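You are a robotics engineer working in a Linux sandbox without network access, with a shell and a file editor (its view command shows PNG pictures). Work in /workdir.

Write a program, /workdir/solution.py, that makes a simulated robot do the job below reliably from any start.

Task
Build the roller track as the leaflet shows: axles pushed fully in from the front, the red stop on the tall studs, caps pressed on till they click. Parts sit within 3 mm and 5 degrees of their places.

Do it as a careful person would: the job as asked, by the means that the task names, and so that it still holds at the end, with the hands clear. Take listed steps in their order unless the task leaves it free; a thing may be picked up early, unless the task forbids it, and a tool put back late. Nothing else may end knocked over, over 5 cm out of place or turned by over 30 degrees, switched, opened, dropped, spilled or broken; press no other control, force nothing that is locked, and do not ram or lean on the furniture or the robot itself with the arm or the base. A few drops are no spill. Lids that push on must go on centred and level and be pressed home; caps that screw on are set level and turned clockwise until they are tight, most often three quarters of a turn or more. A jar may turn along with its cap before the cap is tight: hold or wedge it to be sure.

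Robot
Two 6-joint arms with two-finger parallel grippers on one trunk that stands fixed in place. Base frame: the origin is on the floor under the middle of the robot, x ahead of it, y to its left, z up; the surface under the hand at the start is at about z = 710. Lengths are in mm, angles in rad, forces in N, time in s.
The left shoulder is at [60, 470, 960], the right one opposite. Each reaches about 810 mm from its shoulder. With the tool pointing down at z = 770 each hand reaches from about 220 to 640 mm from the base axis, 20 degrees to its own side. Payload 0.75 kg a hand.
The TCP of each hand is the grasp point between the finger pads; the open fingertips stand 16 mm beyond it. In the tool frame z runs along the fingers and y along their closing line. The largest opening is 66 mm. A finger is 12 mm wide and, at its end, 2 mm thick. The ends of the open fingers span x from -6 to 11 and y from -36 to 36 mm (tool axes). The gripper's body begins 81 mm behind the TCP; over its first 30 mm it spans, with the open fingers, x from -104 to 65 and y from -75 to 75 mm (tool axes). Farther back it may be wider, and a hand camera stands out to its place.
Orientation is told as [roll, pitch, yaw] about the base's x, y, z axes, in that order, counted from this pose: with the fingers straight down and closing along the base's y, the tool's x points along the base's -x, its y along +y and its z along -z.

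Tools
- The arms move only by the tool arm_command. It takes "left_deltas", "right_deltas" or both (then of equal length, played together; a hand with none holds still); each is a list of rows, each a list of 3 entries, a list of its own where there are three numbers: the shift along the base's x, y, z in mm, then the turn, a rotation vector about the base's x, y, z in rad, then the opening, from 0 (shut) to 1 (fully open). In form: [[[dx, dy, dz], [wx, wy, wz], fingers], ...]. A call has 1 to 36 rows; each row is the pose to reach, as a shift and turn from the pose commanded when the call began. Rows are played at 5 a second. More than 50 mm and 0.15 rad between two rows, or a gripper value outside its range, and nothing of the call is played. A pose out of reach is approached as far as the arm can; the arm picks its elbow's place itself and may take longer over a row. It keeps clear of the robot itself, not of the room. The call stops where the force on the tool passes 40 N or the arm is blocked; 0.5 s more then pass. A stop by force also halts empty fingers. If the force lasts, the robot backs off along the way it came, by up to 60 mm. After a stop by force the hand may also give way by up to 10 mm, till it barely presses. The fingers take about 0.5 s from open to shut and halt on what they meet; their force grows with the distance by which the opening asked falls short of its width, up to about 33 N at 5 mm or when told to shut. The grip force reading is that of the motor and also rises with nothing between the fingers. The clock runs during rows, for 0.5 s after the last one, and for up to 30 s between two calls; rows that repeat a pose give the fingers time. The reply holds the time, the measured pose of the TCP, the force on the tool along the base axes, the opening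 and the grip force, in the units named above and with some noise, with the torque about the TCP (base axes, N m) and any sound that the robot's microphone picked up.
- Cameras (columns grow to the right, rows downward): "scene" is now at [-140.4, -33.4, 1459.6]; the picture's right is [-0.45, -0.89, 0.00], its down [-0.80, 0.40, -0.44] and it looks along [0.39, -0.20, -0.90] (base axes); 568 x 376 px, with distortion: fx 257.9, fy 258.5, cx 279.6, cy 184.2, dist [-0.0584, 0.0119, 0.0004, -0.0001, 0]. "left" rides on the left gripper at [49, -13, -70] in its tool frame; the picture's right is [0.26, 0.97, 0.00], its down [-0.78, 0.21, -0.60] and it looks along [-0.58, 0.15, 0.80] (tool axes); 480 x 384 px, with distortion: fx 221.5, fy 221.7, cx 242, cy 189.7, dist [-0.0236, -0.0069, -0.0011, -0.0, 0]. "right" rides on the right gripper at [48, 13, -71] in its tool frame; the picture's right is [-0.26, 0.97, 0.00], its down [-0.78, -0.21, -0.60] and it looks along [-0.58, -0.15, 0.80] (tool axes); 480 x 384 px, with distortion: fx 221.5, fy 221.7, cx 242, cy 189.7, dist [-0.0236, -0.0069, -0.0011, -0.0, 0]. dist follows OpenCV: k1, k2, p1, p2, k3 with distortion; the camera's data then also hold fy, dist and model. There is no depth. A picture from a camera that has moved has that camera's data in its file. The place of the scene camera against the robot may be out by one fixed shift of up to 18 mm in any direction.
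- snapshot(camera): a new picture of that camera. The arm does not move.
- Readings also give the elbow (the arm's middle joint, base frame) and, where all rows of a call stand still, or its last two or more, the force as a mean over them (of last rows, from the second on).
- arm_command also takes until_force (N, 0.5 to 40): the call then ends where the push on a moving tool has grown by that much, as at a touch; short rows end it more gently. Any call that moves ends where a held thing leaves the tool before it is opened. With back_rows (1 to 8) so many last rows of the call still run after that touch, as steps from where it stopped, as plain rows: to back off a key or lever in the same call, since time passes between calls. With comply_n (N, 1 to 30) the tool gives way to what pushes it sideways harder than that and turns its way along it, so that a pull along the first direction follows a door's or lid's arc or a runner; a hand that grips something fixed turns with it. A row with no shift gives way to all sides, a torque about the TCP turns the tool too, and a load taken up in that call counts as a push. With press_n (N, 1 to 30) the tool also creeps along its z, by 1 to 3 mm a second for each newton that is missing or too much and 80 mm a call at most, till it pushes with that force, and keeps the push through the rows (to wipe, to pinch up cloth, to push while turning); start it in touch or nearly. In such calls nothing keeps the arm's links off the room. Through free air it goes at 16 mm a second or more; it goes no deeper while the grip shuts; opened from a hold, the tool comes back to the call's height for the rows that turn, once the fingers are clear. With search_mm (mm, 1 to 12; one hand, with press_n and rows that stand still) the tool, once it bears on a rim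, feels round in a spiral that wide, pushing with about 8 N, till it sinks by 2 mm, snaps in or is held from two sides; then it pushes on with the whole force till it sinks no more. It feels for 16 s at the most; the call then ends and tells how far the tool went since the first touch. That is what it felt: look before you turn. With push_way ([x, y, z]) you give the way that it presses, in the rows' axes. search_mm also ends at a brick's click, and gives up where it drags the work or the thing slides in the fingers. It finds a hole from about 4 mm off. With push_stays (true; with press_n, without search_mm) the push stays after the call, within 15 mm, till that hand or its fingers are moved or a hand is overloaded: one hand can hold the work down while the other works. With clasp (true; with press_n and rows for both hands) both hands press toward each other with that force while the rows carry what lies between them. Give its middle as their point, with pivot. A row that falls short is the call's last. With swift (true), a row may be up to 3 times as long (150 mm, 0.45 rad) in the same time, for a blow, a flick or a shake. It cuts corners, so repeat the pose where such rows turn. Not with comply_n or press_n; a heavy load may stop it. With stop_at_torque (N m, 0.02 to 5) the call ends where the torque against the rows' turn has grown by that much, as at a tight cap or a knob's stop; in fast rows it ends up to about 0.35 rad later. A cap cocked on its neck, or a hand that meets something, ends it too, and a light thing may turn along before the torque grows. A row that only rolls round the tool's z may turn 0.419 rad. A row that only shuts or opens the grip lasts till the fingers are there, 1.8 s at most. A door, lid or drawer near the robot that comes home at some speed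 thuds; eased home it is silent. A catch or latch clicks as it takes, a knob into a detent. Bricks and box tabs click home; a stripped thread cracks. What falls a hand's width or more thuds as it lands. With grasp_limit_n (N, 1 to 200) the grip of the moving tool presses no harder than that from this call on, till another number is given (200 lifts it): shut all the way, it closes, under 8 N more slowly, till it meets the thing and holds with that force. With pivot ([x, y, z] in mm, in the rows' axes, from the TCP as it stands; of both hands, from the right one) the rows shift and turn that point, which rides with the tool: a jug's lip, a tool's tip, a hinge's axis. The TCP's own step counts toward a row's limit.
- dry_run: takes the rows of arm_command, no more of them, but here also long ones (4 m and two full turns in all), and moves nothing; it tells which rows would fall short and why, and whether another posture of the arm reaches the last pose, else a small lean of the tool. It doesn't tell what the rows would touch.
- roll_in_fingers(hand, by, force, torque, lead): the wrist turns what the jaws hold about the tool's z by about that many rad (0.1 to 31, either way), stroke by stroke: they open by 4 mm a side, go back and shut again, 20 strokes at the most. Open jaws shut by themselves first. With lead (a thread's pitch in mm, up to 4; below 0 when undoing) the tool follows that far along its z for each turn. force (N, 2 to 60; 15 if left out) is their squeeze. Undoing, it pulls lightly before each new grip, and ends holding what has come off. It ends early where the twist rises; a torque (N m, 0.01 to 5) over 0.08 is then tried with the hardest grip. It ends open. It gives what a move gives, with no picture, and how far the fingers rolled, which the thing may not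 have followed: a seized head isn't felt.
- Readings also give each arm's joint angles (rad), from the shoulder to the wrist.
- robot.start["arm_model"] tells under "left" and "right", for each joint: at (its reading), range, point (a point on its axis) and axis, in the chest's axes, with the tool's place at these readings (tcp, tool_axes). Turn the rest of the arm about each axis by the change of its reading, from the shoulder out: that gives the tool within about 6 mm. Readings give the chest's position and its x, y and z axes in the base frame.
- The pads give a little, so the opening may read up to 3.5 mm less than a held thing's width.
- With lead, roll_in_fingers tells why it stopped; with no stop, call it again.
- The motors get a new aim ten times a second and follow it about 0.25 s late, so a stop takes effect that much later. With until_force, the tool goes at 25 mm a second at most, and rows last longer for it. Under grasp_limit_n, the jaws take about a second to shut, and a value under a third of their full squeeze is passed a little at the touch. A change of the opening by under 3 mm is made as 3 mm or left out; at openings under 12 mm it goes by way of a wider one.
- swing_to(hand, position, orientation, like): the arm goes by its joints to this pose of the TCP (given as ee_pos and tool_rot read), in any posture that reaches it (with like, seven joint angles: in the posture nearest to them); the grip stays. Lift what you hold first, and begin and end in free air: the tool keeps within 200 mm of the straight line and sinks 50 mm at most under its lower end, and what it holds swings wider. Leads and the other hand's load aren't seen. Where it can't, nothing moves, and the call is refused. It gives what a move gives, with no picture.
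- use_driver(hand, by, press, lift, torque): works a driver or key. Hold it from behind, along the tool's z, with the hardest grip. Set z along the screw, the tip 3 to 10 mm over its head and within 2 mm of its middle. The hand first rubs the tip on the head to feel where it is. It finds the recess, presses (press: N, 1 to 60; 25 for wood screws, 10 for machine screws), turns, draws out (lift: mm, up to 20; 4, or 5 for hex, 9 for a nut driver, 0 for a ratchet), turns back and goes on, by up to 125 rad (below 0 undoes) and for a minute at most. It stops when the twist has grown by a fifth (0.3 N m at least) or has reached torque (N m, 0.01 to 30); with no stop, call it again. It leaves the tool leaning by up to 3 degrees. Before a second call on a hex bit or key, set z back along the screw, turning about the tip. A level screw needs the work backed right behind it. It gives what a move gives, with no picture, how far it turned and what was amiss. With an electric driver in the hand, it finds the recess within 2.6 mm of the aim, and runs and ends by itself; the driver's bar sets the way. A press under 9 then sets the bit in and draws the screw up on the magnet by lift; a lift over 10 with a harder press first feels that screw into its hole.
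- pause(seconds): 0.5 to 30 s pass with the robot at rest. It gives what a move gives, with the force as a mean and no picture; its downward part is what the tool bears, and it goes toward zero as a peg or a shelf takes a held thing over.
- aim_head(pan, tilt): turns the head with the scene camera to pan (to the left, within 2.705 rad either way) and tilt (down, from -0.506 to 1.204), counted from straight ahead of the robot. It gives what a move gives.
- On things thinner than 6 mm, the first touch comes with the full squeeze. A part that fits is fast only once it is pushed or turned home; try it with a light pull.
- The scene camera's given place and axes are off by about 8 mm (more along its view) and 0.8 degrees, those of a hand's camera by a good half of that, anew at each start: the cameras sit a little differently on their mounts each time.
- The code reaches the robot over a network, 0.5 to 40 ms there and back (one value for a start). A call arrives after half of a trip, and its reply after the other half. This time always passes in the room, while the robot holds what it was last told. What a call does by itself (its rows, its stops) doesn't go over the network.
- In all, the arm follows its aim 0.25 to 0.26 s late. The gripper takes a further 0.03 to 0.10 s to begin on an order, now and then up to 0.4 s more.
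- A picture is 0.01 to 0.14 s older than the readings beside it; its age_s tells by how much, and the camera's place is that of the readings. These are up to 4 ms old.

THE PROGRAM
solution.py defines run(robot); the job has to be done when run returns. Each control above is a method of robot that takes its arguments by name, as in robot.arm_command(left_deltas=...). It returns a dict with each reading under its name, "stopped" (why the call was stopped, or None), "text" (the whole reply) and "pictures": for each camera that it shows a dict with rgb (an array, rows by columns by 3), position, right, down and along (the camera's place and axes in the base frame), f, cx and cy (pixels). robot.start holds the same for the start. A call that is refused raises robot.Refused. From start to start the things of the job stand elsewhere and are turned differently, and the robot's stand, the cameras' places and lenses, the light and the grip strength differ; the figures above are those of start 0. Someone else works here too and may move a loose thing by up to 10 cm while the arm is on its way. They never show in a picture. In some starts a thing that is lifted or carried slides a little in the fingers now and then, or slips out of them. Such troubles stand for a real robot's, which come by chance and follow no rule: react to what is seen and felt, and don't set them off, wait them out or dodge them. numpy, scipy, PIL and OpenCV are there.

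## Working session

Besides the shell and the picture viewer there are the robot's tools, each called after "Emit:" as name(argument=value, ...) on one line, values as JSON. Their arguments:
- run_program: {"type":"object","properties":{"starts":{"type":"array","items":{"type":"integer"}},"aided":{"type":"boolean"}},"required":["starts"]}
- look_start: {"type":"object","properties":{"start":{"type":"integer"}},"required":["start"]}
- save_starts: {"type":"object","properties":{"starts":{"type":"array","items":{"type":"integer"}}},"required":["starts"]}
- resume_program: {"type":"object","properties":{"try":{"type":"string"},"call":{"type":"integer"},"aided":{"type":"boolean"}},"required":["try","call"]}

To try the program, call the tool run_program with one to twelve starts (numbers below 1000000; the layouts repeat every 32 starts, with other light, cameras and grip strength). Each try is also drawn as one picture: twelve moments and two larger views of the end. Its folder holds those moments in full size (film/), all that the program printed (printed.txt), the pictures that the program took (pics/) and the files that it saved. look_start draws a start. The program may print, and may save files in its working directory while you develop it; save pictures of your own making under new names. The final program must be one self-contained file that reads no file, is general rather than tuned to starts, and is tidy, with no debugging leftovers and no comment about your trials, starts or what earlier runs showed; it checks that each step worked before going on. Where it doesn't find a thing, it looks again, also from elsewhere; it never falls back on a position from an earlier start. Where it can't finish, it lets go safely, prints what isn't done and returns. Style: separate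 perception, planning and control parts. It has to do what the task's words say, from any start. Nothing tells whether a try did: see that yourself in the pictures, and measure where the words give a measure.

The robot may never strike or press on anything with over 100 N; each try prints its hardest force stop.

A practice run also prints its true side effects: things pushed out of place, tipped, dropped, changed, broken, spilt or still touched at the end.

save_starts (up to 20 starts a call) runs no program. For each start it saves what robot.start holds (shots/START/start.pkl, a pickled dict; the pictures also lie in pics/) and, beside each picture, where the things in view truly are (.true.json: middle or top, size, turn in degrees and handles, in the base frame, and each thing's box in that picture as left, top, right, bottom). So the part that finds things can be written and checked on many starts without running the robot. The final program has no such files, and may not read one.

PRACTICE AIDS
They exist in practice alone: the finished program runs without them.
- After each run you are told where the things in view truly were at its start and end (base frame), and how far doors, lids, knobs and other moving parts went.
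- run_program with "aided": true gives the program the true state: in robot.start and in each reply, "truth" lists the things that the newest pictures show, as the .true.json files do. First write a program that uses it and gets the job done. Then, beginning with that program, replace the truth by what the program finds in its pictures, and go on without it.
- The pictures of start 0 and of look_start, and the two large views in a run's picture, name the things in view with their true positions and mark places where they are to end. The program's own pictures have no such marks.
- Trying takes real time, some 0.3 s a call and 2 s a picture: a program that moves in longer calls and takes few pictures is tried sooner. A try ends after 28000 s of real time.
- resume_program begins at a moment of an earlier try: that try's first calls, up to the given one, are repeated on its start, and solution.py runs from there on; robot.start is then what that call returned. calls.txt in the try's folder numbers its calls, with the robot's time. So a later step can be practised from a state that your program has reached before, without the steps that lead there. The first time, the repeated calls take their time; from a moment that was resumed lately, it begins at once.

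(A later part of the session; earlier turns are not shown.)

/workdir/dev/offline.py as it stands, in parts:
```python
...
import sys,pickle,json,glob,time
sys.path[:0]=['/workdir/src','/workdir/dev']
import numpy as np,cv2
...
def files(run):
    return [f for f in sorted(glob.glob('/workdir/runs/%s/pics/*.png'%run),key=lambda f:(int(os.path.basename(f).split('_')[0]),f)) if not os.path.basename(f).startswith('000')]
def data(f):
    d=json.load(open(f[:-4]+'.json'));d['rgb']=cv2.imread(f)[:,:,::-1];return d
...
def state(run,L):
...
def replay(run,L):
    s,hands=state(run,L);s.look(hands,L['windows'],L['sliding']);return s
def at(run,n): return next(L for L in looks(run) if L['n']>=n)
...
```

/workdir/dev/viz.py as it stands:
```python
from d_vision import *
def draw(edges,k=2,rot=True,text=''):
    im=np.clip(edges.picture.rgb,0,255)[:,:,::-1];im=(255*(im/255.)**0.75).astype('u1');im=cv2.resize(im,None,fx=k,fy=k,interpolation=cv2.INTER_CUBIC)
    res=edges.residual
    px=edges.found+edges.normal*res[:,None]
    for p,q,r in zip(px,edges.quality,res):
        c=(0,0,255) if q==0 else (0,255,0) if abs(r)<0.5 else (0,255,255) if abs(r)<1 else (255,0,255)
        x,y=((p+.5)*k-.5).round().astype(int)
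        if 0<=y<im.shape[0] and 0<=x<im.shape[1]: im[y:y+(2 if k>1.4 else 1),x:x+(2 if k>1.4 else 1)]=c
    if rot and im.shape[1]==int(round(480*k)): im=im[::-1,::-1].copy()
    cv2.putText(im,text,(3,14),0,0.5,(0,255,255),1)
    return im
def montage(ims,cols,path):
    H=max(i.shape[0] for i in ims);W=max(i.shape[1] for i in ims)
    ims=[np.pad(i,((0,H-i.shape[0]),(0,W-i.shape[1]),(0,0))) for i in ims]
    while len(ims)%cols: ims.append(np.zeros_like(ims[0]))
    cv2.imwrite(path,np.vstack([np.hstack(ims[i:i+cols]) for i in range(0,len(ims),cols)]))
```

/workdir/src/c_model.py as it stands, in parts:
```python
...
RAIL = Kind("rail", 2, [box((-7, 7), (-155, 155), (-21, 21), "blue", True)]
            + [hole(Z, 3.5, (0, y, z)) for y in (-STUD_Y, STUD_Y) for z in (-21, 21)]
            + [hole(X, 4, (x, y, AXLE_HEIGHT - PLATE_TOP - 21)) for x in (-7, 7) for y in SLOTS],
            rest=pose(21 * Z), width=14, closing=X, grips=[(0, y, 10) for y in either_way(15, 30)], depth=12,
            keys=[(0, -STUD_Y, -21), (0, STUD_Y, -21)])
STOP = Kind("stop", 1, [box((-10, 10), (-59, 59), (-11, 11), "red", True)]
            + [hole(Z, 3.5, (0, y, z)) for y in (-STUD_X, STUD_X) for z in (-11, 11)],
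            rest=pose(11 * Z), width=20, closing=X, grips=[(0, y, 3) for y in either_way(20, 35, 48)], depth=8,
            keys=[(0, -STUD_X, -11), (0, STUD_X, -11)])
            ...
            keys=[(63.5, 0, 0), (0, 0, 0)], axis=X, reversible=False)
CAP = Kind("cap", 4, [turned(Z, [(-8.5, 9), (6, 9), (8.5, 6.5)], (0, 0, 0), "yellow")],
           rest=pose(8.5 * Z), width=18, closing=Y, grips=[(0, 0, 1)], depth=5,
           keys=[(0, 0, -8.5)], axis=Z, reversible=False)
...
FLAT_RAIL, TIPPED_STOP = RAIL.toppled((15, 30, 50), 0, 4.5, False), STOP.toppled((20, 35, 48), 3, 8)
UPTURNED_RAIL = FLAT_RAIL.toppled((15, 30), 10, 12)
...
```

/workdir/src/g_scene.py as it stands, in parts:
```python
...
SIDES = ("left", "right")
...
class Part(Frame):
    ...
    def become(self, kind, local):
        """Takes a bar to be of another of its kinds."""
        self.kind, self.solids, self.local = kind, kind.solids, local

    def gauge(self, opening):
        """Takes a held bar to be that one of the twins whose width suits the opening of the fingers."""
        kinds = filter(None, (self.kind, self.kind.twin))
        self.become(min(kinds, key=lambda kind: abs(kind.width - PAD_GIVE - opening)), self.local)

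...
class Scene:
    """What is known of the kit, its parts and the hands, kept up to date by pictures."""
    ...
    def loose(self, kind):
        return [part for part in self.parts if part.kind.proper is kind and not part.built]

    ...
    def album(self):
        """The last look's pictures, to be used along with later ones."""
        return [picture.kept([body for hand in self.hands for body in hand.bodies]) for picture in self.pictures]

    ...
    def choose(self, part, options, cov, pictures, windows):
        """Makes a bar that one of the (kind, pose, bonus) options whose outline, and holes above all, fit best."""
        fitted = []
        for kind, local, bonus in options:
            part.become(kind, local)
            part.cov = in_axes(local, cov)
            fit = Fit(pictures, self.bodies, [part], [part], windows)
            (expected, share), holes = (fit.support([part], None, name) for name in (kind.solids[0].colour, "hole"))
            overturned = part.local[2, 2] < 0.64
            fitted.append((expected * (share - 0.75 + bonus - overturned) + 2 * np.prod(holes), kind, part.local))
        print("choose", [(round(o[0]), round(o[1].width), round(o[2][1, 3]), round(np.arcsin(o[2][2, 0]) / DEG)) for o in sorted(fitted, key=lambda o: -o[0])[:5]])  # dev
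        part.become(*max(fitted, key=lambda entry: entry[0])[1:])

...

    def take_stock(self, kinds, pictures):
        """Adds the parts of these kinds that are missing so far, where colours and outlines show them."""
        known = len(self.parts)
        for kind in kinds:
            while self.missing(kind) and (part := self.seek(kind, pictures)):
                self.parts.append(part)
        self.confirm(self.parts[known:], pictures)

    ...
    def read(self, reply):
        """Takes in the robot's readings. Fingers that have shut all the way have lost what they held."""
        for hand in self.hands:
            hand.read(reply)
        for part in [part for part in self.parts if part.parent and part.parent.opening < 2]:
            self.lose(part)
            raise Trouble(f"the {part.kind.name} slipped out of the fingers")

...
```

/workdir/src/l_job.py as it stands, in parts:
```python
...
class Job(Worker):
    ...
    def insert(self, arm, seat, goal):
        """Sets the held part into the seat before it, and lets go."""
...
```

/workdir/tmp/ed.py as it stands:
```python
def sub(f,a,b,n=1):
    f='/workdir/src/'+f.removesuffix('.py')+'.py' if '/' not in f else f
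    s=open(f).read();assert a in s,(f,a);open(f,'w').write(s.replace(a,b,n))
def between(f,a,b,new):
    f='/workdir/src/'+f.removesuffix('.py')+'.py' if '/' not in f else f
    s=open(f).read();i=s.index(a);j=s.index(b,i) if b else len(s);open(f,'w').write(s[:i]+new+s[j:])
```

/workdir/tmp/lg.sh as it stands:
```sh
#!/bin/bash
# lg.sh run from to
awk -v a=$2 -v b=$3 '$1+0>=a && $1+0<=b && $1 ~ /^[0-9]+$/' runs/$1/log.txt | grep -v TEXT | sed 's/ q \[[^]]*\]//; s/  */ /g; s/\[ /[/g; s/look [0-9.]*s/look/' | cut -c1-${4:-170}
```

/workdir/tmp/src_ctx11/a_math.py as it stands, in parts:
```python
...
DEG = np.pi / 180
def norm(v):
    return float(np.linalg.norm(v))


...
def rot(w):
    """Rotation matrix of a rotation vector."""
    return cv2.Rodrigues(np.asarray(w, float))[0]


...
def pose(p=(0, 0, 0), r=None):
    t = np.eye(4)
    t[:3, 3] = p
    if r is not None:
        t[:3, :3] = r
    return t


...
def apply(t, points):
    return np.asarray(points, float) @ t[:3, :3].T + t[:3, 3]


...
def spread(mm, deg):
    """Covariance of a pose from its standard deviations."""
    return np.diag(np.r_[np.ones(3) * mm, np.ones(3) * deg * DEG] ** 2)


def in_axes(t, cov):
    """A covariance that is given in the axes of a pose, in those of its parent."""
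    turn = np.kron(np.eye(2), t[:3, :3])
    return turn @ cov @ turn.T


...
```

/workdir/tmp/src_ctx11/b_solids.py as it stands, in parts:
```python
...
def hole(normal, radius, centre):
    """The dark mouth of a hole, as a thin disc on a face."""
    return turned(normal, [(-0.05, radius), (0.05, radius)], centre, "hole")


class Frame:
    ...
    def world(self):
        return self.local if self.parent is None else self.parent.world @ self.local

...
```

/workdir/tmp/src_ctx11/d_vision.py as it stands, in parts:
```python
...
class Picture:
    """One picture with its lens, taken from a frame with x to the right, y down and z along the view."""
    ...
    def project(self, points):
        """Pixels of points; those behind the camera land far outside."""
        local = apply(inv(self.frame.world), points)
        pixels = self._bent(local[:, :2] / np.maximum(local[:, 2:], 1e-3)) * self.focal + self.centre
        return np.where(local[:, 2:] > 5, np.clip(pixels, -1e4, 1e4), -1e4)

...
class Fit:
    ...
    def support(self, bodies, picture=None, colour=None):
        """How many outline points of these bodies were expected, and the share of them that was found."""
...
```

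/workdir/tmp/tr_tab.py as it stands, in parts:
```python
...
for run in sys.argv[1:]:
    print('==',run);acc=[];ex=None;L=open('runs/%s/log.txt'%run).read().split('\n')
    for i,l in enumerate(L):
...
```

View /workdir/tmp/m.png

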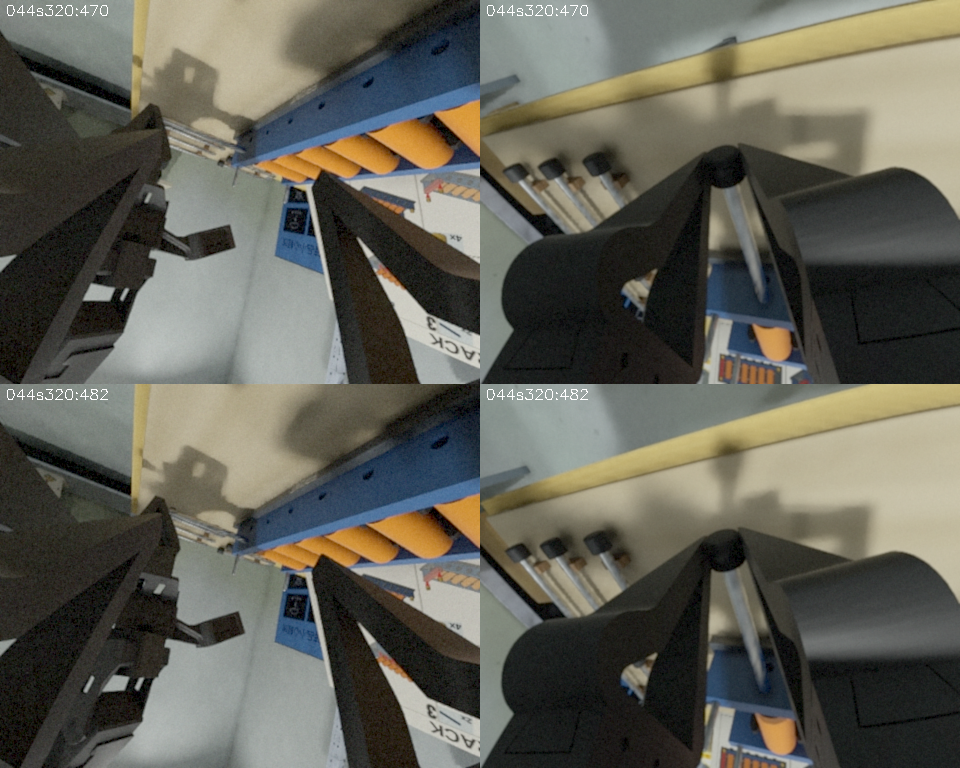

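```bash
cd /workdir; cd src; python3 -c "
from c_model import *
print(repr(RAIL.width),repr(UPTURNED_RAIL.width),repr(FLAT_RAIL.width),repr(STOP.width),repr(TIPPED_STOP.width))"; cd ..; for s in 320 321 323 325 332 334 337 322 330 339 327 329; do echo "$s: $(grep -h 'choose\|hand over\|DROPPED rail' runs/044_start$s/log.txt | awk '$1<300{ if($3=="choose") printf "c "; else if($3=="hand") printf "H "; else printf "DROP "}')"; done;  bash tmp/lg.sh 044_start320 96 125 135 | cut -c1-150 | grep -v " look \| move \|seek"
```

```text
14 np.float64(14.000000000000004) np.float64(42.0) 20 np.float64(22.0)
320: DROP c c H H 
321: DROP c c H H 
323: DROP c c H H 
325: DROP c c H H 
332: DROP c c H H H 
334: DROP c c H H H 
337: DROP c c H H 
322: DROP c c H 
330: DROP c c H H 
339: DROP c c H H 
327: DROP c c 
329: DROP c c H H H 
 98 133.6 review 529 0.77
 100 137.4 review 499 0.84
 102 139.7 review 391 0.8
 102 139.7 choose [(408, 14, 7, 0), (346, 14, 7, 0), (336, 14, 7, 0), (-112, 14, 8, 43), (-155, 42, 0, -49)]
 102 139.7 choose [(359, 14, 7, 0), (183, 14, 7, 0), (161, 14, 49, 0), (149, 14, -35, 0), (136, 14, 6, 0)]
 102 139.7 rail [-89.6 7. 21.6] 716 0.99
 102 139.7 fetch 4.3 right [-89.6 7. 21.6] None
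 104 156.0 target rail 96/0.99 [-0.1 -1.6 -0.1]
 106 157.2 target rail 134/0.75 [-0. -1.5 -0.3]
 109 159.4 close 143/0.85 [0.7 -2.6 5.6]
 111 160.6 close 162/0.77 [0.1 -0.5 -0. ]
 114 162.8 hand over right 5.5 [-100.4 251.4 229.4] [93.8 34.7 0.1] [-0.4 -12.6 14.9] [0. -21.4 10.2]
 120 173.0 target rail 355/0.84 [1.4 0.1 0.6]
 123 174.3 target rail 379/0.83 [1.8 0.4 0.8]
```

```bash
cd /workdir; python3 - <<'E'
import sys;sys.path.insert(0,'tmp')
from ed import *
between('g_scene','    def gauge(','    @property\n    def keys','''    def gauge(self, opening):
        """Takes a held bar to be its twin if the opening of the fingers suits that one's width clearly better."""
        kind, width = self.kind, opening + PAD_GIVE
        if kind.twin and abs(kind.twin.width - width) < abs(kind.width - width) - 0.2:
            self.become(kind.twin, self.local)

''')
E
bash tmp/lg.sh 044_start327 34 62 150 | grep -v " look "; grep "choose\|rail \[" runs/044_start327/log.txt | cut -c1-160 | tail -8
```

```text
 34 64.4 move r 14 miss [-2.5 -1.8 -1.1 -0. 0.2 0.5] F [0.9, 0.4, 0.7] w 13.6
 34 64.4 DROPPED rail 14 15 [45.3 -1.8 134.5]
 36 66.2 TROUBLE 0 the rail slipped out of the fingers
 38 71.3 move r 14 miss [0.5 -0.3 -0. -0.2 0.1 -0. ] F [5.7, 2.4, -1.3] w 65.6
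 39 71.3 review 683 0.87
 39 71.3 relocate stop 60 0.33 -> 63 0.14 score 0.31 [-5.6 -5.6 -0.4] [-0.2 -0. 6.2]
 39 71.3 seek rail 14 [129. 164.7 21.8] [-0.3 -0. 6.9] 0.45 82/0.48 1
 39 71.3 seek rail 14 [109.2 49. 33. ] [-3.2 46. 1.4] 0.78 117/0.27 0.8
 39 71.3 seek rail 14 [79.7 58.8 59.2] [-7.3 18.2 -6.6] 0.91 148/0.57 0.8
 39 71.3 seek rail 14 [74.7 47.4 63.3] [-6.9 10.9 -4.9] 0.96 140/0.61 0.8
 39 71.3 seek rail 14 [74.8 1.2 67.2] [-4.9 10.5 -1.2] 0.87 145/0.54 0.8
 39 71.3 seek rail 42.0 [138.6 145.2 30.6] [0.3 -139.2 5.1] 0.67 60/0.72 0.8
 39 71.3 seek rail 42.0 [86.7 142.6 49.6] [-15. -57.4 -3.8] 0.65 104/0.49 0.8
 39 71.3 seek rail 42.0 [88.4 55.7 50.1] [-21.4 -85.2 1.6] 0.93 144/0.34 0.8
 39 71.3 seek rail 42.0 [77. 75.6 60.8] [-16.7 -56.1 -5.2] 0.95 163/0.40 0.8
 39 71.3 seek rail 14 [44.3 1.3 88.5] [-6.2 -14.5 -1.4] 0.64 143/0.70 0.9
 40 79.7 move r 22 miss [-0.1 0.7 0.8 0.1 -0.1 0.1] F [-6.5, -2.7, -0.7] w 65.6
 41 79.7 review 571 0.56
 43 89.2 move r 39 miss [1.1 0.2 -0.8 0. 0.1 -0.3] F [0.7, -0.6, 2.4] w 65.6
 44 89.2 review 578 0.64
 44 89.2 seek rail 14 [33.6 65.2 21.4] [-0.8 0. 7.9] 0.6 262/0.05 1
 44 89.2 seek rail 14 [46.9 2.7 33.1] [0.8 -0.9 -0.7] 0.69 536/0.19 1
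 44 89.2 seek rail 14 [138.9 87.1 21.6] [-4.4 23.5 -0.5] 0.4 482/0.25 0.8
 44 89.2 seek rail 14 [43.3 -5. 86.8] [-2.4 -12.9 0.5] 1.24 644/0.56 0.8
 44 89.2 seek rail 14 [43.3 1.6 89.5] [-4.5 -14.7 0.6] 1.9 526/0.90 0.8
 44 89.2 seek rail 14 [43.3 1.6 89.4] [-4.5 -14.5 0.6] 2.06 587/0.86 0.8
 44 89.2 seek rail 42.0 [13.5 29.2 7.3] [-0.7 -0.2 -1.4] 0.42 275/0.38 1
 44 89.2 seek rail 42.0 [26.5 26.5 18.2] [0.8 0.3 0.5] 0.77 415/0.13 1
 44 89.2 seek rail 42.0 [27. 83.3 18.2] [-0.8 13.6 -0.4] 0.9 498/0.27 0.8
 44 89.2 seek rail 42.0 [26.5 12. 22.8] [0.8 7.9 0.8] 0.82 548/0.24 0.8
 44 89.2 seek rail 42.0 [33.5 60.1 58.8] [-4.1 -22.6 0.9] 1.07 550/0.38 0.8
 44 89.2 seek rail 14 [43.3 1.6 89.4] [-4.5 -14.5 0.6] 2.06 588/0.87 0.9
 44 89.2 choose [(256, 14, 2, 14), (215, 14, 2, 15), (212, 14, 2, 15), (-106, 42, 3, 18), (-119, 42, 2, 2)]
 44 89.2 choose [(224, 14, 2, 15), (180, 14, 44, 15), (124, 14, -40, 15), (102, 14, -5, 15), (95, 14, 7, 15)]
 44 89.2 rail [43.3 1.6 89.4] 589 0.87
 44 89.2 fetch 6.4 right [43.3 1.6 89.4] None
 45 104.4 move r 8 miss [-0.2 0.3 0.9 0.4 -0. -0.1] F [5.5, 5.1, 0.1] w 65.6
 46 104.4 target rail 109/0.99 [0. -0. 0.]
 47 105.6 move r 2 miss [0.6 0. 0.8 0.2 -0.1 0.2] F [-4.5, -2.0, 1.0] w 65.6
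 48 105.6 target rail 155/0.90 [0.1 -0. 0.1]
 50 107.8 move r 3 miss [1.3 0.1 1.6 0.1 -0.3 -0.1] F [-3.1, -1.0, 1.9] w 25.6
 51 107.8 close 184/0.97 [-0.2 1.2 7.4]
 52 109.0 move r 2 miss [0.2 -0.7 -0.7 -0.3 0.2 0.3] F [0.5, 0.8, 1.9] w 25.6
 53 109.0 close 160/0.84 [0.3 -0.7 -0.6]
 55 111.0 move r 2 miss [-2.5 -0. -15.7 -0. 0.8 -0.1] F [10.4, 8.1, -16.8] w 13.6
 56 112.0 move r 1 miss [-0.1 -0.2 -0.1 -0.1 0.3 0. ] F [-0.4, -0.5, 2.6] w 13.8
 58 114.5 move r 4 miss [0. 0.3 1.6 0.3 -0.2 0.3] F [6.9, 3.3, -1.9] w 20.6
 61 116.1 TROUBLE 1 the rail is held fast
 61 116.1 fetch 6.6 right [43.5 0.5 90. ] None
 62 119.2 move r 8 miss [-0.7 -0.2 1.6 0.2 0.1 0.2] F [1.2, 0.7, 2.8] w 66.0
   5    3.0 rail [-159.8   -0.9   21.1] 93 0.97
   5    3.0 rail [-111.4   -0.7   20.6] 78 0.64
  21   47.6 === step 2 rail [48]
  33   60.6 look 0.18s kit 452/0.79 r [ 0.7  0.   0.7  0.1 -0.1 -0. ] rail [ 0.2  0.3  0.1 -0.2  0.2  0.3] 119/0.69
  44   89.2 choose [(256, 14, 2, 14), (215, 14, 2, 15), (212, 14, 2, 15), (-106, 42, 3, 18), (-119, 42, 2, 2)]
  44   89.2 choose [(224, 14, 2, 15), (180, 14, 44, 15), (124, 14, -40, 15), (102, 14, -5, 15), (95, 14, 7, 15)]
  44   89.2 rail [43.3  1.6 89.4] 589 0.87
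```

```bash
cd /workdir; bash tmp/lg.sh 044_start327 62 167 120 | grep "fetch\|TROUBLE\|relocate\|target\|w 13\|TEXT" | tail -42
```

```text
 63 119.2 target rail 137/0.97 [-0.2 0.6 -0.3]
 65 120.4 target rail 129/0.98 [-0.2 0.5 -0.1]
 72 126.0 move r 3 miss [-3.6 -0.6 -16.6 -0.6 1.4 -0.2] F [8.3, 7.0, -17.9] w 13.8
 73 126.9 move r 1 miss [-0.3 -0.1 -0.5 -0.2 -0.1 0.4] F [-2.7, -1.1, 5.1] w 13.8
 78 130.8 TROUBLE 2 the rail is held fast
 78 130.8 fetch 7.2 right [43.3 0.4 90.3] None
 81 141.4 target rail 87/0.66 [-0.2 -0.5 -0.7]
 83 142.6 target rail 120/0.76 [-0.1 -0.2 -0.8]
 90 148.2 move r 3 miss [-2.1 -0.1 -16. -0.6 1. -0.1] F [9.3, 7.2, -17.9] w 13.8
 91 149.1 move r 1 miss [-0.4 -0.4 0.3 0.2 -0.2 0.4] F [0.1, 0.5, 9.6] w 13.8
 96 153.3 TROUBLE 3 the rail is held fast
 96 153.3 fetch 5.3 right [43.1 0.2 89.4] None
 98 155.4 target rail 100/0.65 [-0.1 0.7 -0. ]
 100 156.5 target rail 106/0.75 [-0. 0.7 -0.1]
 107 161.9 move r 3 miss [-2.4 -0.1 -16.7 -0.5 1.2 -0.1] F [9.3, 6.0, -17.4] w 13.8
 108 162.8 move r 1 miss [-0.4 -0.8 -0.2 -0.2 -0. 0.1] F [-1.9, -0.6, 7.2] w 13.8
 113 167.4 TROUBLE 4 the rail is held fast
 113 167.4 fetch 7.6 right [43.1 0.3 89.3] None
 115 169.8 target rail 77/0.64 [-0. -1.7 0.1]
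 117 170.9 target rail 108/0.89 [-0.1 -0.9 0.1]
 124 176.4 move r 3 miss [-2.7 0.1 -16.1 -0.7 1.2 -0.1] F [8.8, 5.3, -18.0] w 13.8
 125 177.4 move r 1 miss [-0.1 -0.5 0.5 0. -0.3 0.2] F [4.1, 1.1, 3.0] w 13.8
 130 181.7 TROUBLE 5 the rail is held fast
 130 181.7 fetch 6.3 right [42.9 0.3 89.3] None
 133 192.4 target rail 137/0.97 [0.3 0. -0. ]
 135 193.6 target rail 214/0.72 [0.3 -0.1 0.1]
 142 198.9 move r 3 miss [-4.1 -0.2 -15.8 -0.6 1.3 -0.3] F [8.7, 6.1, -18.3] w 13.8
 143 199.8 move r 1 miss [-0.8 -0.2 -0.1 0.1 -0.1 0.2] F [0.7, 2.4, 1.8] w 13.8
 148 203.6 TROUBLE 6 the rail is held fast
 148 203.6 fetch 7.5 right [43.2 0.3 89.9] None
 150 205.8 target rail 238/0.96 [-0.1 1. 0.2]
 152 207.0 target rail 264/0.97 [-0.1 1.1 0.2]
 159 212.4 move r 3 miss [-2.3 0.2 -18. -0.5 1.1 0.1] F [9.4, 5.5, -17.8] w 13.8
 160 213.3 move r 1 miss [1.7 1.4 8.8 0.4 -1.1 0. ] F [1.8, 3.0, -1.5] w 13.8
 165 216.9 TROUBLE 7 the rail is held fast
```

```bash
cd /workdir; bash tmp/lg.sh 044_start322 1125 1165 130 | grep -v " look \| move "; for r in 041_start288 041_start297; do echo $r; n=$(grep "DROPPED cap" runs/$r/log.txt | awk '{print $1}'); bash tmp/lg.sh $r $n $((n+22)) 130 | grep "DROPPED\|cap \[\|fetch\|target\|TROUBLE" | grep -v look | head -8; done; grep -h "DROPPED cap" runs/04[1-4]*/log.txt | wc -l
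```

```text
1125 1590.4 DROPPED cap 10 18 [69.7 -3.4 103.4]
1127 1592.3 TROUBLE 0 the cap slipped out of the fingers
1130 1595.5 review 214 0.54
1130 1595.5 seek cap 18 [111.9 -16.7 8.6] [0.1 -0.3 24.9] 1.26 21/0.90 1
1130 1595.5 seek cap 18 [107.8 -17.7 15.4] [-14.1 -45.1 51.3] 1.43 17/0.88 0.8
1130 1595.5 seek cap 18 [95.8 -20.7 40.1] [-23.3 -25.5 100.6] 1.44 19/1.00 0.8
1130 1595.5 seek cap 18 [101.8 -18.9 27.8] [19.2 -4.2 -131.9] 1.45 19/0.89 0.8
1130 1595.5 seek cap 18 [90.9 -21. 48.8] [1.7 -26.5 22.2] 1.44 15/0.80 0.8
1132 1598.3 review 172 0.83
1134 1602.6 review 255 0.83
1134 1602.6 seek cap 18 [111.9 -16.5 8.3] [-0. -0.2 24.6] 3.64 71/0.75 1
1134 1602.6 seek cap 18 [110.6 -18.2 10.7] [13.6 -43.5 40.3] 4.09 68/0.76 0.8
1134 1602.6 seek cap 18 [112.3 -16.5 7.3] [-1.4 -12.2 46.2] 4.1 47/0.79 0.8
1134 1602.6 seek cap 18 [111.5 -16.7 9.2] [5.6 1.8 -113. ] 3.87 68/0.79 0.8
1134 1602.6 seek cap 18 [110.5 -16.7 12. ] [4.5 1.4 3.5] 2.22 62/0.82 0.8
1134 1602.6 seek cap 18 [54.6 3. 18.2] [4.4 1.6 24.5] 0.44 10/0.00 0.9
1134 1602.6 cap [111.9 -16.5 8.4] 70 0.76
1134 1602.6 fetch 2.2 right [111.9 -16.5 8.4] None
1136 1609.7 target cap 43/0.60 [0.1 -0.8 0.1]
1138 1610.9 target cap 46/0.48 [0. -0.7 0.4]
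1141 1613.0 close 57/0.46 [-3.1 2. 4. ]
1143 1613.9 close 58/0.43 [-0.1 0.7 -0.1]
1146 1616.1 relocate cap 48 0.1 -> 40 0.72 score 0.37 [-7.9 0.1 1.3] [-0. 8.7 0. ]
1146 1616.1 approach 1.5
1152 1622.0 keys [-0.6 0.2 0.9]
1155 1623.1 keys [-0.6 -0.2 0. ]
1158 1631.2 keys [2.5 1.6 6.3]
1158 1631.2 BLOCKED cap 6.2 0 [7.8 -2.1 -20.5]
1161 1632.4 keys [1. -0.4 1.3]
1164 1633.8 keys [-2.1 -0.4 -0.2]
041_start288
1022 1343.4 DROPPED cap 7 10 [52.2 152.4 112.7]
1024 1345.3 TROUBLE 0 the cap slipped out of the fingers
1031 1361.5 cap [93. 202.8 10.8] 57 0.96
1031 1361.5 fetch 12.4 right [93. 202.8 10.8] None
1033 1367.7 target cap 38/0.68 [-4.5 0.2 -0.6]
1035 1369.3 target cap 37/0.49 [-2.1 0. -1.6]
1043 1376.9 TROUBLE 1 the fingers missed the cap
041_start297
1209 1600.1 DROPPED cap 18 18 [47. -144.5 106.2]
1211 1602.0 TROUBLE 0 the cap slipped out of the fingers
1218 1613.1 cap [-36.7 -184.9 9.1] 87 0.71
1218 1613.1 fetch 2.3 right [-36.7 -184.9 9.1] None
1220 1617.6 target cap 42/0.40 [0.9 1.7 0.1]
1222 1618.8 target cap 39/0.49 [1.1 1.9 0.2]
10
```

```bash
cd /workdir; cat > tmp/crop.py <<'E'
import sys;sys.path[:0]=['/workdir/dev']
from offline import *
ims=[]
for a in sys.argv[1:]:
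    run,n,xyz=a.split(':');run=run.replace('s','_start');L=at(run,int(n));s,hands=state(run,L)
    for k,h in enumerate(hands):
        d=data(files(run)[L['shot']+k]);p=Picture(d,h.camera,h.gain);u,v=p.project(np.array([list(map(float,xyz.split(',')))]))[0].astype(int)
        im=cv2.copyMakeBorder(d['rgb'][:,:,::-1],40,40,40,40,0)[v:v+80,u:u+80]
        if im.shape[:2]==(80,80):
            im=cv2.resize((255*(im/255.)**0.7).astype(np.uint8),(240,240),interpolation=cv2.INTER_CUBIC);cv2.putText(im,a.rsplit(':',1)[0],(5,15),0,0.45,(255,255,255));ims.append(im)
viz.montage(ims,4,'/workdir/tmp/m.png')
E
python3 tmp/crop.py 044s322:1132:112,-16,9 044s322:1134:112,-16,9 044s322:1136:112,-16,9 044s322:1138:112,-16,9 041s288:1029:90,203,9 041s288:1031:90,203,9 041s288:1033:90,203,9 041s288:1035:90,203,9 041s297:1216:-37,-185,9 041s297:1218:-37,-185,9 041s297:1220:-37,-185,9 041s297:1222:-37,-185,9
```

```text
(no output)
```

View /workdir/tmp/m.png

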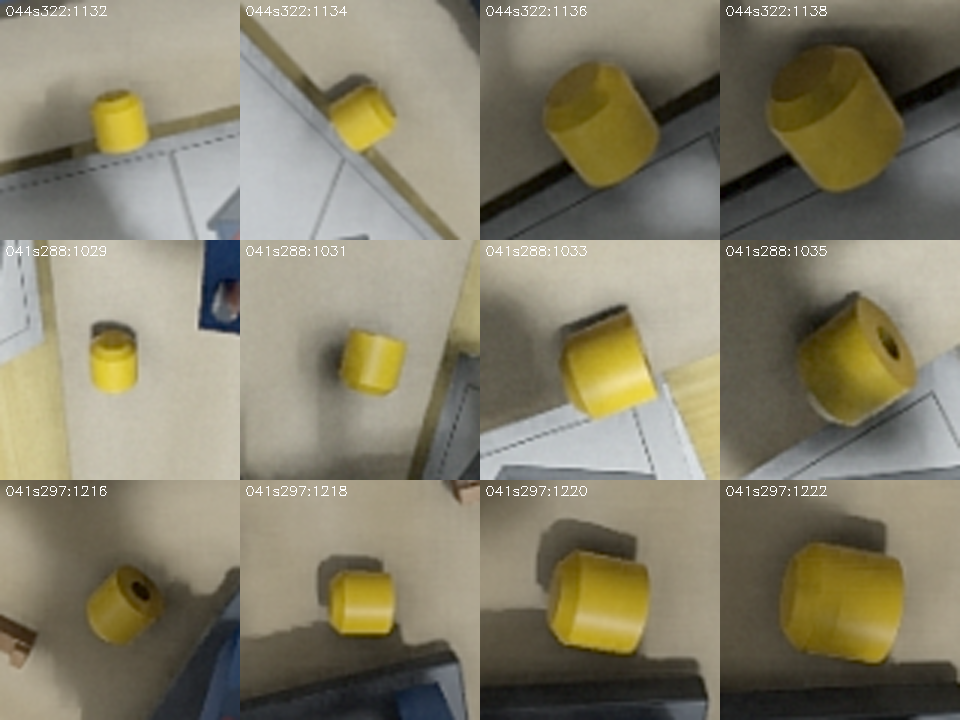

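```bash
cd /workdir; grep -n "def either_way" -A3 src/a_math.py; python3 - <<'E'
import sys;sys.path.insert(0,'tmp')
from ed import *
sub('c_model','''(8.5, 6.5)], (0, 0, 0), "yellow")],''','''(8.5, 6.5)], (0, 0, 0), "yellow"), hole(Z, 3, -8.5 * Z)],''')
sub('g_scene','''            overturned = part.local[2, 2] < 0.64
''','''            overturned = kind.twin is not None and part.local[2, 2] < 0.64
''')
sub('g_scene','''"""Makes a bar that one of the''','''"""Makes a part that one of the''')
sub('g_scene','''    def take_stock(''','''    def tumble(self, part):
        """Settles from the last look whether a cap is as it was thought to be, upright, on its head or on its side."""
        turns = [np.eye(3), rot(Y * np.pi)] + [rot(Z * yaw) @ rot(Y * np.pi / 2) for yaw in np.arange(0, 360, 20) * DEG]
        options = [(CAP, part.local, 0.1)] + [(CAP, pose(part.local[:3, 3], r), 0) for r in turns]
        self.choose(part, options, spread(2, 4), self.pictures, (5, 3, 2))

    def take_stock(''')
E
cat > tmp/c6.py <<'E'
import sys;sys.path[:0]=['/workdir/dev']
from offline import *
import g_scene,re,builtins
out=[]
def ch(self,part,options,cov,pictures,windows):
    R=[]
    for kind,local,bonus in options:
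        part.become(kind,local);part.cov=in_axes(local,cov)
        fit=Fit(pictures,self.bodies,[part],[part],windows)
        (e,sh),h=(fit.support([part],None,n) for n in ('yellow','hole'))
        R.append((e*(sh-0.75+bonus)+2*np.prod(h),e,sh,np.prod(h),part.local))
    out.append(R)
Scene.choose=ch
for run in sys.argv[1:]:
    run=run.replace('s','_start');log=open('runs/%s/log.txt'%run).read().split('\n')
    drop=[int(l.split()[0]) for l in log if 'DROPPED cap' in l]
    ns=[int(l.split()[0]) for l in log if ' target cap ' in l]
    if drop: ns=[n for n in ns if n>drop[0]][:2]
    row=[]
    for n in ns[:8]:
        L=at(run,n);s=replay(run,L);h=s.hands[SIDES.index(L['sides'][0])]
        p=min(s.loose(CAP),key=lambda p:norm(p.world[:3,3]-apply(h.local,50*Z)))
        sup=s.fit.support([p])[1];t=time.time();s.tumble(p);R=out.pop();b=max(R[3:],key=lambda r:r[0]);u=max(R[:2],key=lambda r:r[0])
        row.append('%.2f:%.0f/%.0f/%.0f'%(sup,u[0],R[2][0],b[0])+(' <%d h%d>'%(np.degrees(np.arctan2(b[4][1,2],b[4][0,2])),b[3]) if b[0]>u[0] else ''))
    print(run,' '.join(row),'%.1fs'%(time.time()-t),flush=True)
E
python3 tmp/c6.py 044s322 041s288 041s297 044s330 041s300 040s269 040s256 040s259 039s251 039s249 039s240 039s231 2>&1 | tail -14
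```

```text
81:def either_way(*values):
82-    """Zero, and each of the values with both signs."""
83-    return np.array([0] + [sign * value for value in values for sign in (1, -1)])
044_start322 0.60:9/6/8 0.48:8/1/10 <-177 h0> 0.2s
041_start288 0.68:2/1/3 <-93 h0> 0.49:-1/-6/19 <-93 h6> 0.2s
041_start297 0.40:0/-8/6 <-16 h0> 0.49:-3/-9/12 <-15 h0> 0.2s
044_start330 0.76:3/2/3 0.91:15/4/1 0.2s
041_start300  0.2s
040_start269 1.00:10/8/9 0.97:12/8/7 0.90:7/7/1 0.53:0/-6/-6 1.00:11/7/8 0.91:9/4/5 1.00:10/8/3 0.89:9/10/3 0.2s
040_start256 0.96:9/6/6 0.90:4/2/4 1.00:9/6/8 1.00:10/6/8 1.00:9/6/8 1.00:10/6/8 1.00:10/6/10 0.97:11/8/6 0.2s
040_start259 0.95:5/2/5 0.77:2/-1/3 <48 h0> 0.96:7/5/12 <27 h4> 0.86:6/2/5 1.00:10/8/8 1.00:11/8/5 0.86:4/4/2 0.76:5/8/-2 0.2s
039_start251 0.90:5/5/6 <124 h0> 1.00:11/6/5 0.00:-25/-28/-22 <-19 h0> 1.00:11/8/1 0.81:8/3/-2 1.00:9/6/12 <-31 h3> 1.00:9/6/5 0.97:9/6/3 0.2s
039_start249 1.00:9/6/9 1.00:12/7/5 0.97:7/7/7 0.95:11/8/2 0.97:10/6/8 0.97:11/8/6 0.87:6/5/5 0.95:10/8/-0 0.2s
039_start240 1.00:10/7/6 1.00:11/7/7 0.88:7/5/1 0.95:12/7/-0 1.00:11/9/9 1.00:13/8/5 1.00:10/9/5 1.00:11/8/3 0.2s
039_start231 1.00:10/10/10 0.94:11/8/9 0.83:6/4/3 0.86:10/8/3 1.00:11/2/5 0.94:11/6/6 0.74:5/2/-0 0.92:9/8/2 0.2s
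```

```bash
cd /workdir; sed -n '/^class Edges/,$p' src/d_vision.py
```

```text
class Edges:
    """Points on the outlines that the model shows in one picture, to be matched to the colour edges near them."""

    def __init__(self, picture, bodies, traced):
        self.picture, self.bodies = picture, bodies
        rows = self._outlines(traced)
        pixels = picture.project(rows[:, 3:6])
        cells = (pixels // 3) @ [1, 1000] + 1e6 * (rows[:, 12] * 16 + rows[:, 13])
        keep = np.unique(cells, return_index=True)[1]
        keep = keep[picture.inside(pixels[keep], 4)]
        rows, pixels = rows[keep], pixels[keep]
        along = picture.project(rows[:, 3:6] + 0.2 * rows[:, 6:9]) - pixels
        normal = along[:, ::-1] * [1, -1] / np.maximum(np.linalg.norm(along, axis=1, keepdims=True), 1e-9)
        out = picture.project(rows[:, 3:6] + 0.2 * rows[:, 9:12]) - pixels
        normal *= np.where((normal * out).sum(1, keepdims=True) < 0, -1, 1)
        probes = np.vstack([pixels + step * normal for step in (-0.3, -1.8, 0.3, 1.8)])
        depth, owner, colour = (v.reshape(4, -1) for v in picture.cast(probes, bodies))
        distance, crease = np.linalg.norm(rows[:, 3:6] - picture.eye, axis=1), rows[:, 14] > 0
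        good = (owner[0] == rows[:, 12]) & (colour[0] == rows[:, 13]) & (colour[1] == colour[0])
        good &= (colour[2] == colour[3]) & (depth[0] > distance - 8) & (depth[2] > distance - 8)
        shaded = np.isin(colour[0], [NAMES.index("blue"), NAMES.index("red")])
        good &= np.where(crease, (colour[2] == colour[0]) & shaded, colour[2] != colour[0])
        good &= (colour[0] != STEEL) | (colour[2] == NAMES.index("board"))
        self.local, self.owner, self.crease = rows[good, :3], owner[0, good], crease[good]
        self.pixels, self.normal, self.found = pixels[good], normal[good], pixels[good]
        self.inner, self.outer = colour[0, good], colour[2, good]
        self.upward = rows[good, 11] / np.linalg.norm(rows[good, 9:12], axis=1)
        self.scale = picture.focal[0] / (picture.frame.world[:3, 2] @ (rows[good, 3:6] - picture.eye).T)
        self.quality, self.residual = np.ones(good.sum()), np.zeros(good.sum())

    def _outlines(self, traced):
        """One row for each point: place in its body, place, tangent, outward way, body, colour, is a crease."""
        rows = [np.zeros((0, 15))]
        for body in traced:
            t = body.world
            local_eye = apply(inv(t), self.picture.eye)
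            for solid in (solid for solid in body.solids if solid.traced):
                seen, crease = solid.outline(local_eye)
                points = solid.points[seen]
                tags = np.tile([self.bodies.index(body), NAMES.index(solid.colour)], (len(seen), 1))
                rows.append(np.c_[points, apply(t, points), solid.tangents[seen] @ t[:3, :3].T,
                                  solid.outward[seen] @ t[:3, :3].T, tags, crease])
        return np.vstack(rows)

    def _profile(self, at, steps):
        """The colours so many pixels outside these outline points."""
        line = self.pixels[at, None] + steps[..., None] * self.normal[at, None]
        side = (self.normal[at, ::-1] * [0.8, -0.8])[:, None]
        return sum(self.picture.sample(line + k * side) for k in (-1, 0, 1)) / 3

    def _steps_in_colour(self, at, window):
        """At each half pixel across the outlines: how steep the colour is, and how like the expected edge."""
        profile = self._profile(at, np.arange(-2 * window - 5, 2 * window + 6) / 2)
        inner, outer = profile[:, 1:-9], profile[:, 9:-1]
        own, other = self.inner[at, None], self.outer[at, None]
        beyond = likeness(outer, np.where(other == OTHER, own, other), shade=True)
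        suits = likeness(inner, own, shade=True) * np.where(other == OTHER, 1 - beyond, beyond)
        slope = (profile[:, 6:-2] + profile[:, 5:-3] - profile[:, 3:-5] - profile[:, 2:-6]) / 3
        grey = slope.mean(-1, keepdims=True)
        slope = np.sqrt(grey[..., 0] ** 2 + 7 * ((slope - grey) ** 2).mean(-1))
        return slope, suits * np.clip((slope[:, 1:-1] - 2.5) / 8, 0, 1)

    def _bands_of_steel(self, at, window):
        """The same for a shaft, whose gleams hide its edges: it is a band that is bluer than the board beside it.

        Its underside mirrors the board, so the band lies a little above its middle.
        """
        steps, radius = np.arange(-2 * window - 1, 2 * window + 2) / 2, SHAFT_RADIUS * self.scale[at, None]
        across = [share * radius for share in (-0.6, -0.2, 0.2, 0.6)] + [radius + 1.2, -radius - 1.2]
        middle = radius * (0.25 * self.upward[at, None] - 1)
        logs = np.log([self._profile(at, middle + offset + steps) + 8 for offset in across])
        band, flanks = np.split(logs[..., 2] - logs[..., 0], [4])
        contrast = (band.mean(0) - flanks.max(0))[:, 1:-1]
        return np.maximum(band.mean(0) - flanks.mean(0), 0), np.clip((contrast - 0.03) / 0.1, 0, 1)

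    def match(self, window):
        """Seeks, up to so many pixels across each outline, the edge with the right colours on its two sides."""
        steps, self.found = np.arange(-2 * window, 2 * window + 1) / 2, self.pixels.copy()
        for at, signal in ((self.inner != STEEL, self._steps_in_colour), (self.inner == STEEL, self._bands_of_steel)):
            if at.any():
                height, strength = signal(at, window)
                before, here, after = height[:, :-2], height[:, 1:-1], height[:, 2:]
                strength = strength * ((here >= before) & (here > after))
                inside = self.picture.inside(self.pixels[at, None] + steps[:, None] * self.normal[at, None], 2)
                score = strength * here ** 0.3 * np.exp(-0.5 * (steps / window) ** 2) * inside
                best = np.arange(len(score)), score.argmax(1)
                peak = (after - before)[best] / np.maximum((2 * here - before - after)[best], 1e-6)
                self.found[at] += (steps[best[1]] + np.clip(peak, -1, 1) / 4)[:, None] * self.normal[at]
                self.quality[at] = np.where(strength[best] > 0.2, strength[best], 0)
        return self

    def weights(self):
        """What each point is worth; the points of one colour of one body share a part of their errors."""
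        group = self.owner * 16 + self.inner
        count = np.bincount(group, self.quality)[group]
        vague = np.isin(self.inner, [NAMES.index(name) for name in ("board", "plate", "steel")])
        return self.quality / (0.12 + 0.003 * count) / np.where(vague, 5, 1)

    def linearised(self, estimates):
        """Updates the residuals, in pixels, and gives their derivatives by the steps of each estimate."""
        points = np.zeros((len(self.owner), 3))
        for k in np.unique(self.owner):
            points[self.owner == k] = apply(self.bodies[k].world, self.local[self.owner == k])
        self.residual = ((self.picture.project(points) - self.found) * self.normal).sum(1)
        camera = self.picture.frame.world
        local = apply(inv(camera), points)
        slope = self.normal * self.picture.focal / local[:, 2:]
        slope = np.c_[slope, -(slope * local[:, :2]).sum(1) / local[:, 2]] @ camera[:3, :3].T
        return slopes(points, slope, self.bodies, self.owner, self.picture.frame, estimates)


class Fit:
    """Moves the estimates until the outlines of the traced bodies lie on the edges of the pictures."""

    def __init__(self, pictures, bodies, traced, estimates, windows, first_steps=None):
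        self.estimates = estimates
        ends = np.cumsum([len(estimate.cov) for estimate in estimates])
        self.slices = [slice(end - len(estimate.cov), end) for estimate, end in zip(estimates, ends)]
        self.prior = block_diag(*(np.linalg.inv(estimate.cov) for estimate in estimates))
        self.total = np.zeros(ends[-1])
        self._move(np.concatenate([(first_steps or {}).get(e, np.zeros(len(e.cov))) for e in estimates]))
        for window in windows:
            self.edges = [Edges(picture, bodies, traced) for picture in pictures]
            self.edges = [edges.match(window) for edges in self.edges if len(edges.owner)]
            for scale in (window / 2, window / 3, window / 4):
                self._step(scale)

    def _move(self, step):
        self.total += step
        for estimate, at in zip(self.estimates, self.slices):
            estimate.nudge(step[at])

    def _step(self, scale):
        self.information, pull = self.prior.copy(), -self.prior @ self.total
        for edges in self.edges:
            jacobian = edges.linearised(self.estimates)
            weight = edges.weights() / (1 + (edges.residual / scale) ** 2) / max(1, scale)
            self.information += jacobian.T @ (jacobian * weight[:, None])
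            pull -= jacobian.T @ (weight * edges.residual)
        self._move(np.linalg.solve(self.information, pull))

    def accept(self, rejected=()):
        """Keeps the new estimates, but for the rejected ones."""
        cov = np.linalg.inv(self.information)
        for estimate, at in zip(self.estimates, self.slices):
            if estimate in rejected:
                estimate.nudge(-self.total[at])
            else:
                estimate.cov = (cov[at, at] + cov[at, at].T) / 2

    def undo(self):
        for estimate, at in zip(self.estimates, self.slices):
            estimate.nudge(-self.total[at])

    def support(self, bodies, picture=None, colour=None):
        """How many outline points of these bodies were expected, and the share of them that was found."""
        expected = found = 0
        for edges in (edges for edges in self.edges if picture in (None, edges.picture)):
            mine = np.array([body in bodies for body in edges.bodies])[edges.owner] & ~edges.crease
            mine &= colour is None or edges.inner == NAMES.index(colour)
            expected += mine.sum()
            found += (mine & (edges.quality > 0) & (np.abs(edges.residual) < 1.2)).sum()
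        return int(expected), found / max(expected, 1)
```

```bash
cd /workdir; cat > tmp/c7.py <<'E'
import sys;sys.path[:0]=['/workdir/dev']
from offline import *
def sharp(fit,part):
    v=[]
    for e in fit.edges:
        m=np.array([b is part for b in e.bodies])[e.owner]&~e.crease
        v.append((e.quality[m]>0)*np.exp(-(e.residual[m]/0.7)**2))
    v=np.concatenate(v+[[]]);return v.mean() if len(v) else 0
def test(s,p,pics):
    c=p.local[:3,3].copy();R=[]
    turns=[np.eye(3),rot(Y*np.pi)]+[rot(Z*y)@rot(Y*np.pi/2) for y in np.arange(0,360,20)*DEG]
    for r in turns:
        p.local=pose(c,r);p.cov=spread((3,3,1),(1,1,6))
        fit=Fit(pics,s.bodies,[p],[p],(5,3,2,2));R.append((sharp(fit,p),p.local))
    b=max(R[2:],key=lambda r:r[0]);return '%.0f/%.0f/%.0f'%(100*R[0][0],100*R[1][0],100*b[0])+('<%d>'%np.degrees(np.arctan2(b[1][1,2],b[1][0,2])) if b[0]>R[0][0] else '')
for run in sys.argv[1:]:
    run=run.replace('s','_start');log=open('runs/%s/log.txt'%run).read().split('\n')
    drop=[int(l.split()[0]) for l in log if 'DROPPED cap' in l]
    ns=[int(l.split()[0]) for l in log if ' target cap ' in l]
    if drop: ns=[n for n in ns if n>drop[0]][:2]
    row=[]
    for n in ns[:8]:
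        L=at(run,n);s=replay(run,L);h=s.hands[SIDES.index(L['sides'][0])]
        p=min(s.loose(CAP),key=lambda p:norm(p.world[:3,3]-apply(h.local,50*Z)))
        row.append(test(s,p,s.pictures))
    if drop and ns:
        rv=[int(l.split()[0]) for l in log if ' review ' in l and drop[0]<int(l.split()[0])<ns[0]][-3:];pics=[]
        for n in rv+ns[:1]:
            s=replay(run,at(run,n));pics+=s.album()
        h=s.hands[SIDES.index(at(run,ns[0])['sides'][0])];p=min(s.loose(CAP),key=lambda p:norm(p.world[:3,3]-apply(h.local,50*Z)));t=p.local
        row.append('| far3 '+test(s,p,pics[:-1]));p.local=t;row.append('all '+test(s,p,pics))
    print(run,' '.join(row),flush=True)
E
grep -l "DROPPED cap" runs/04[1-4]*/log.txt | sed 's/runs.//;s/_start/s/;s/.log.txt//' > tmp/l.txt; python3 tmp/c7.py $(cat tmp/l.txt) 040s269 040s256 040s259 039s251 039s249 039s240 039s231 2>&1 | tail -18
```

```text
041_start288 47/33/74<-91> 21/25/70<-90> | far3 46/34/77<-87> all 37/32/73<-89>
041_start289 80/66/57 84/70/63 | far3 64/49/70<100> all 77/61/44
041_start293 91/74/67 95/76/71 | far3 99/50/100<0> all 89/77/67
041_start295 88/65/50 89/73/59 | far3 78/65/49 all 74/64/45
041_start297 34/26/79<-16> 31/27/82<-16> | far3 46/41/73<-13> all 34/33/73<-14>
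041_start302 80/73/60 77/71/59 | far3 82/69/46 all 70/60/45
042_start300 90/68/58 98/73/59 | far3 61/47/44 all 75/55/42
043_start291 88/71/66 69/52/51 | far3 81/69/54 all 78/66/55
044_start322 48/40/84<179> 45/34/81<-179> | far3 53/52/71<-5> all 53/46/76<178>
044_start330 74/62/40 87/69/36 | far3 62/48/46 all 61/49/39
040_start269 92/70/76 87/62/68 93/70/36 51/41/32 90/74/70 85/63/55 96/77/44 82/72/42
040_start256 95/65/74 78/63/87<39> 95/80/73 93/72/70 93/60/67 90/52/64 93/72/80 92/62/68
040_start259 92/57/90 78/51/59 88/62/60 59/43/50 97/79/73 91/66/68 76/60/43 66/61/37
039_start251 72/60/59 89/70/68 0/0/0 95/63/39 73/63/37 94/74/69 93/77/68 91/81/47
039_start249 93/72/68 89/65/66 86/73/46 94/76/43 89/73/75 91/62/65 79/67/47 95/79/45
039_start240 94/75/70 92/74/69 85/70/45 95/78/42 91/75/73 91/73/69 94/74/44 96/74/48
039_start231 83/71/66 84/68/66 75/65/42 89/73/45 93/57/52 86/62/70 72/66/44 89/73/45
```

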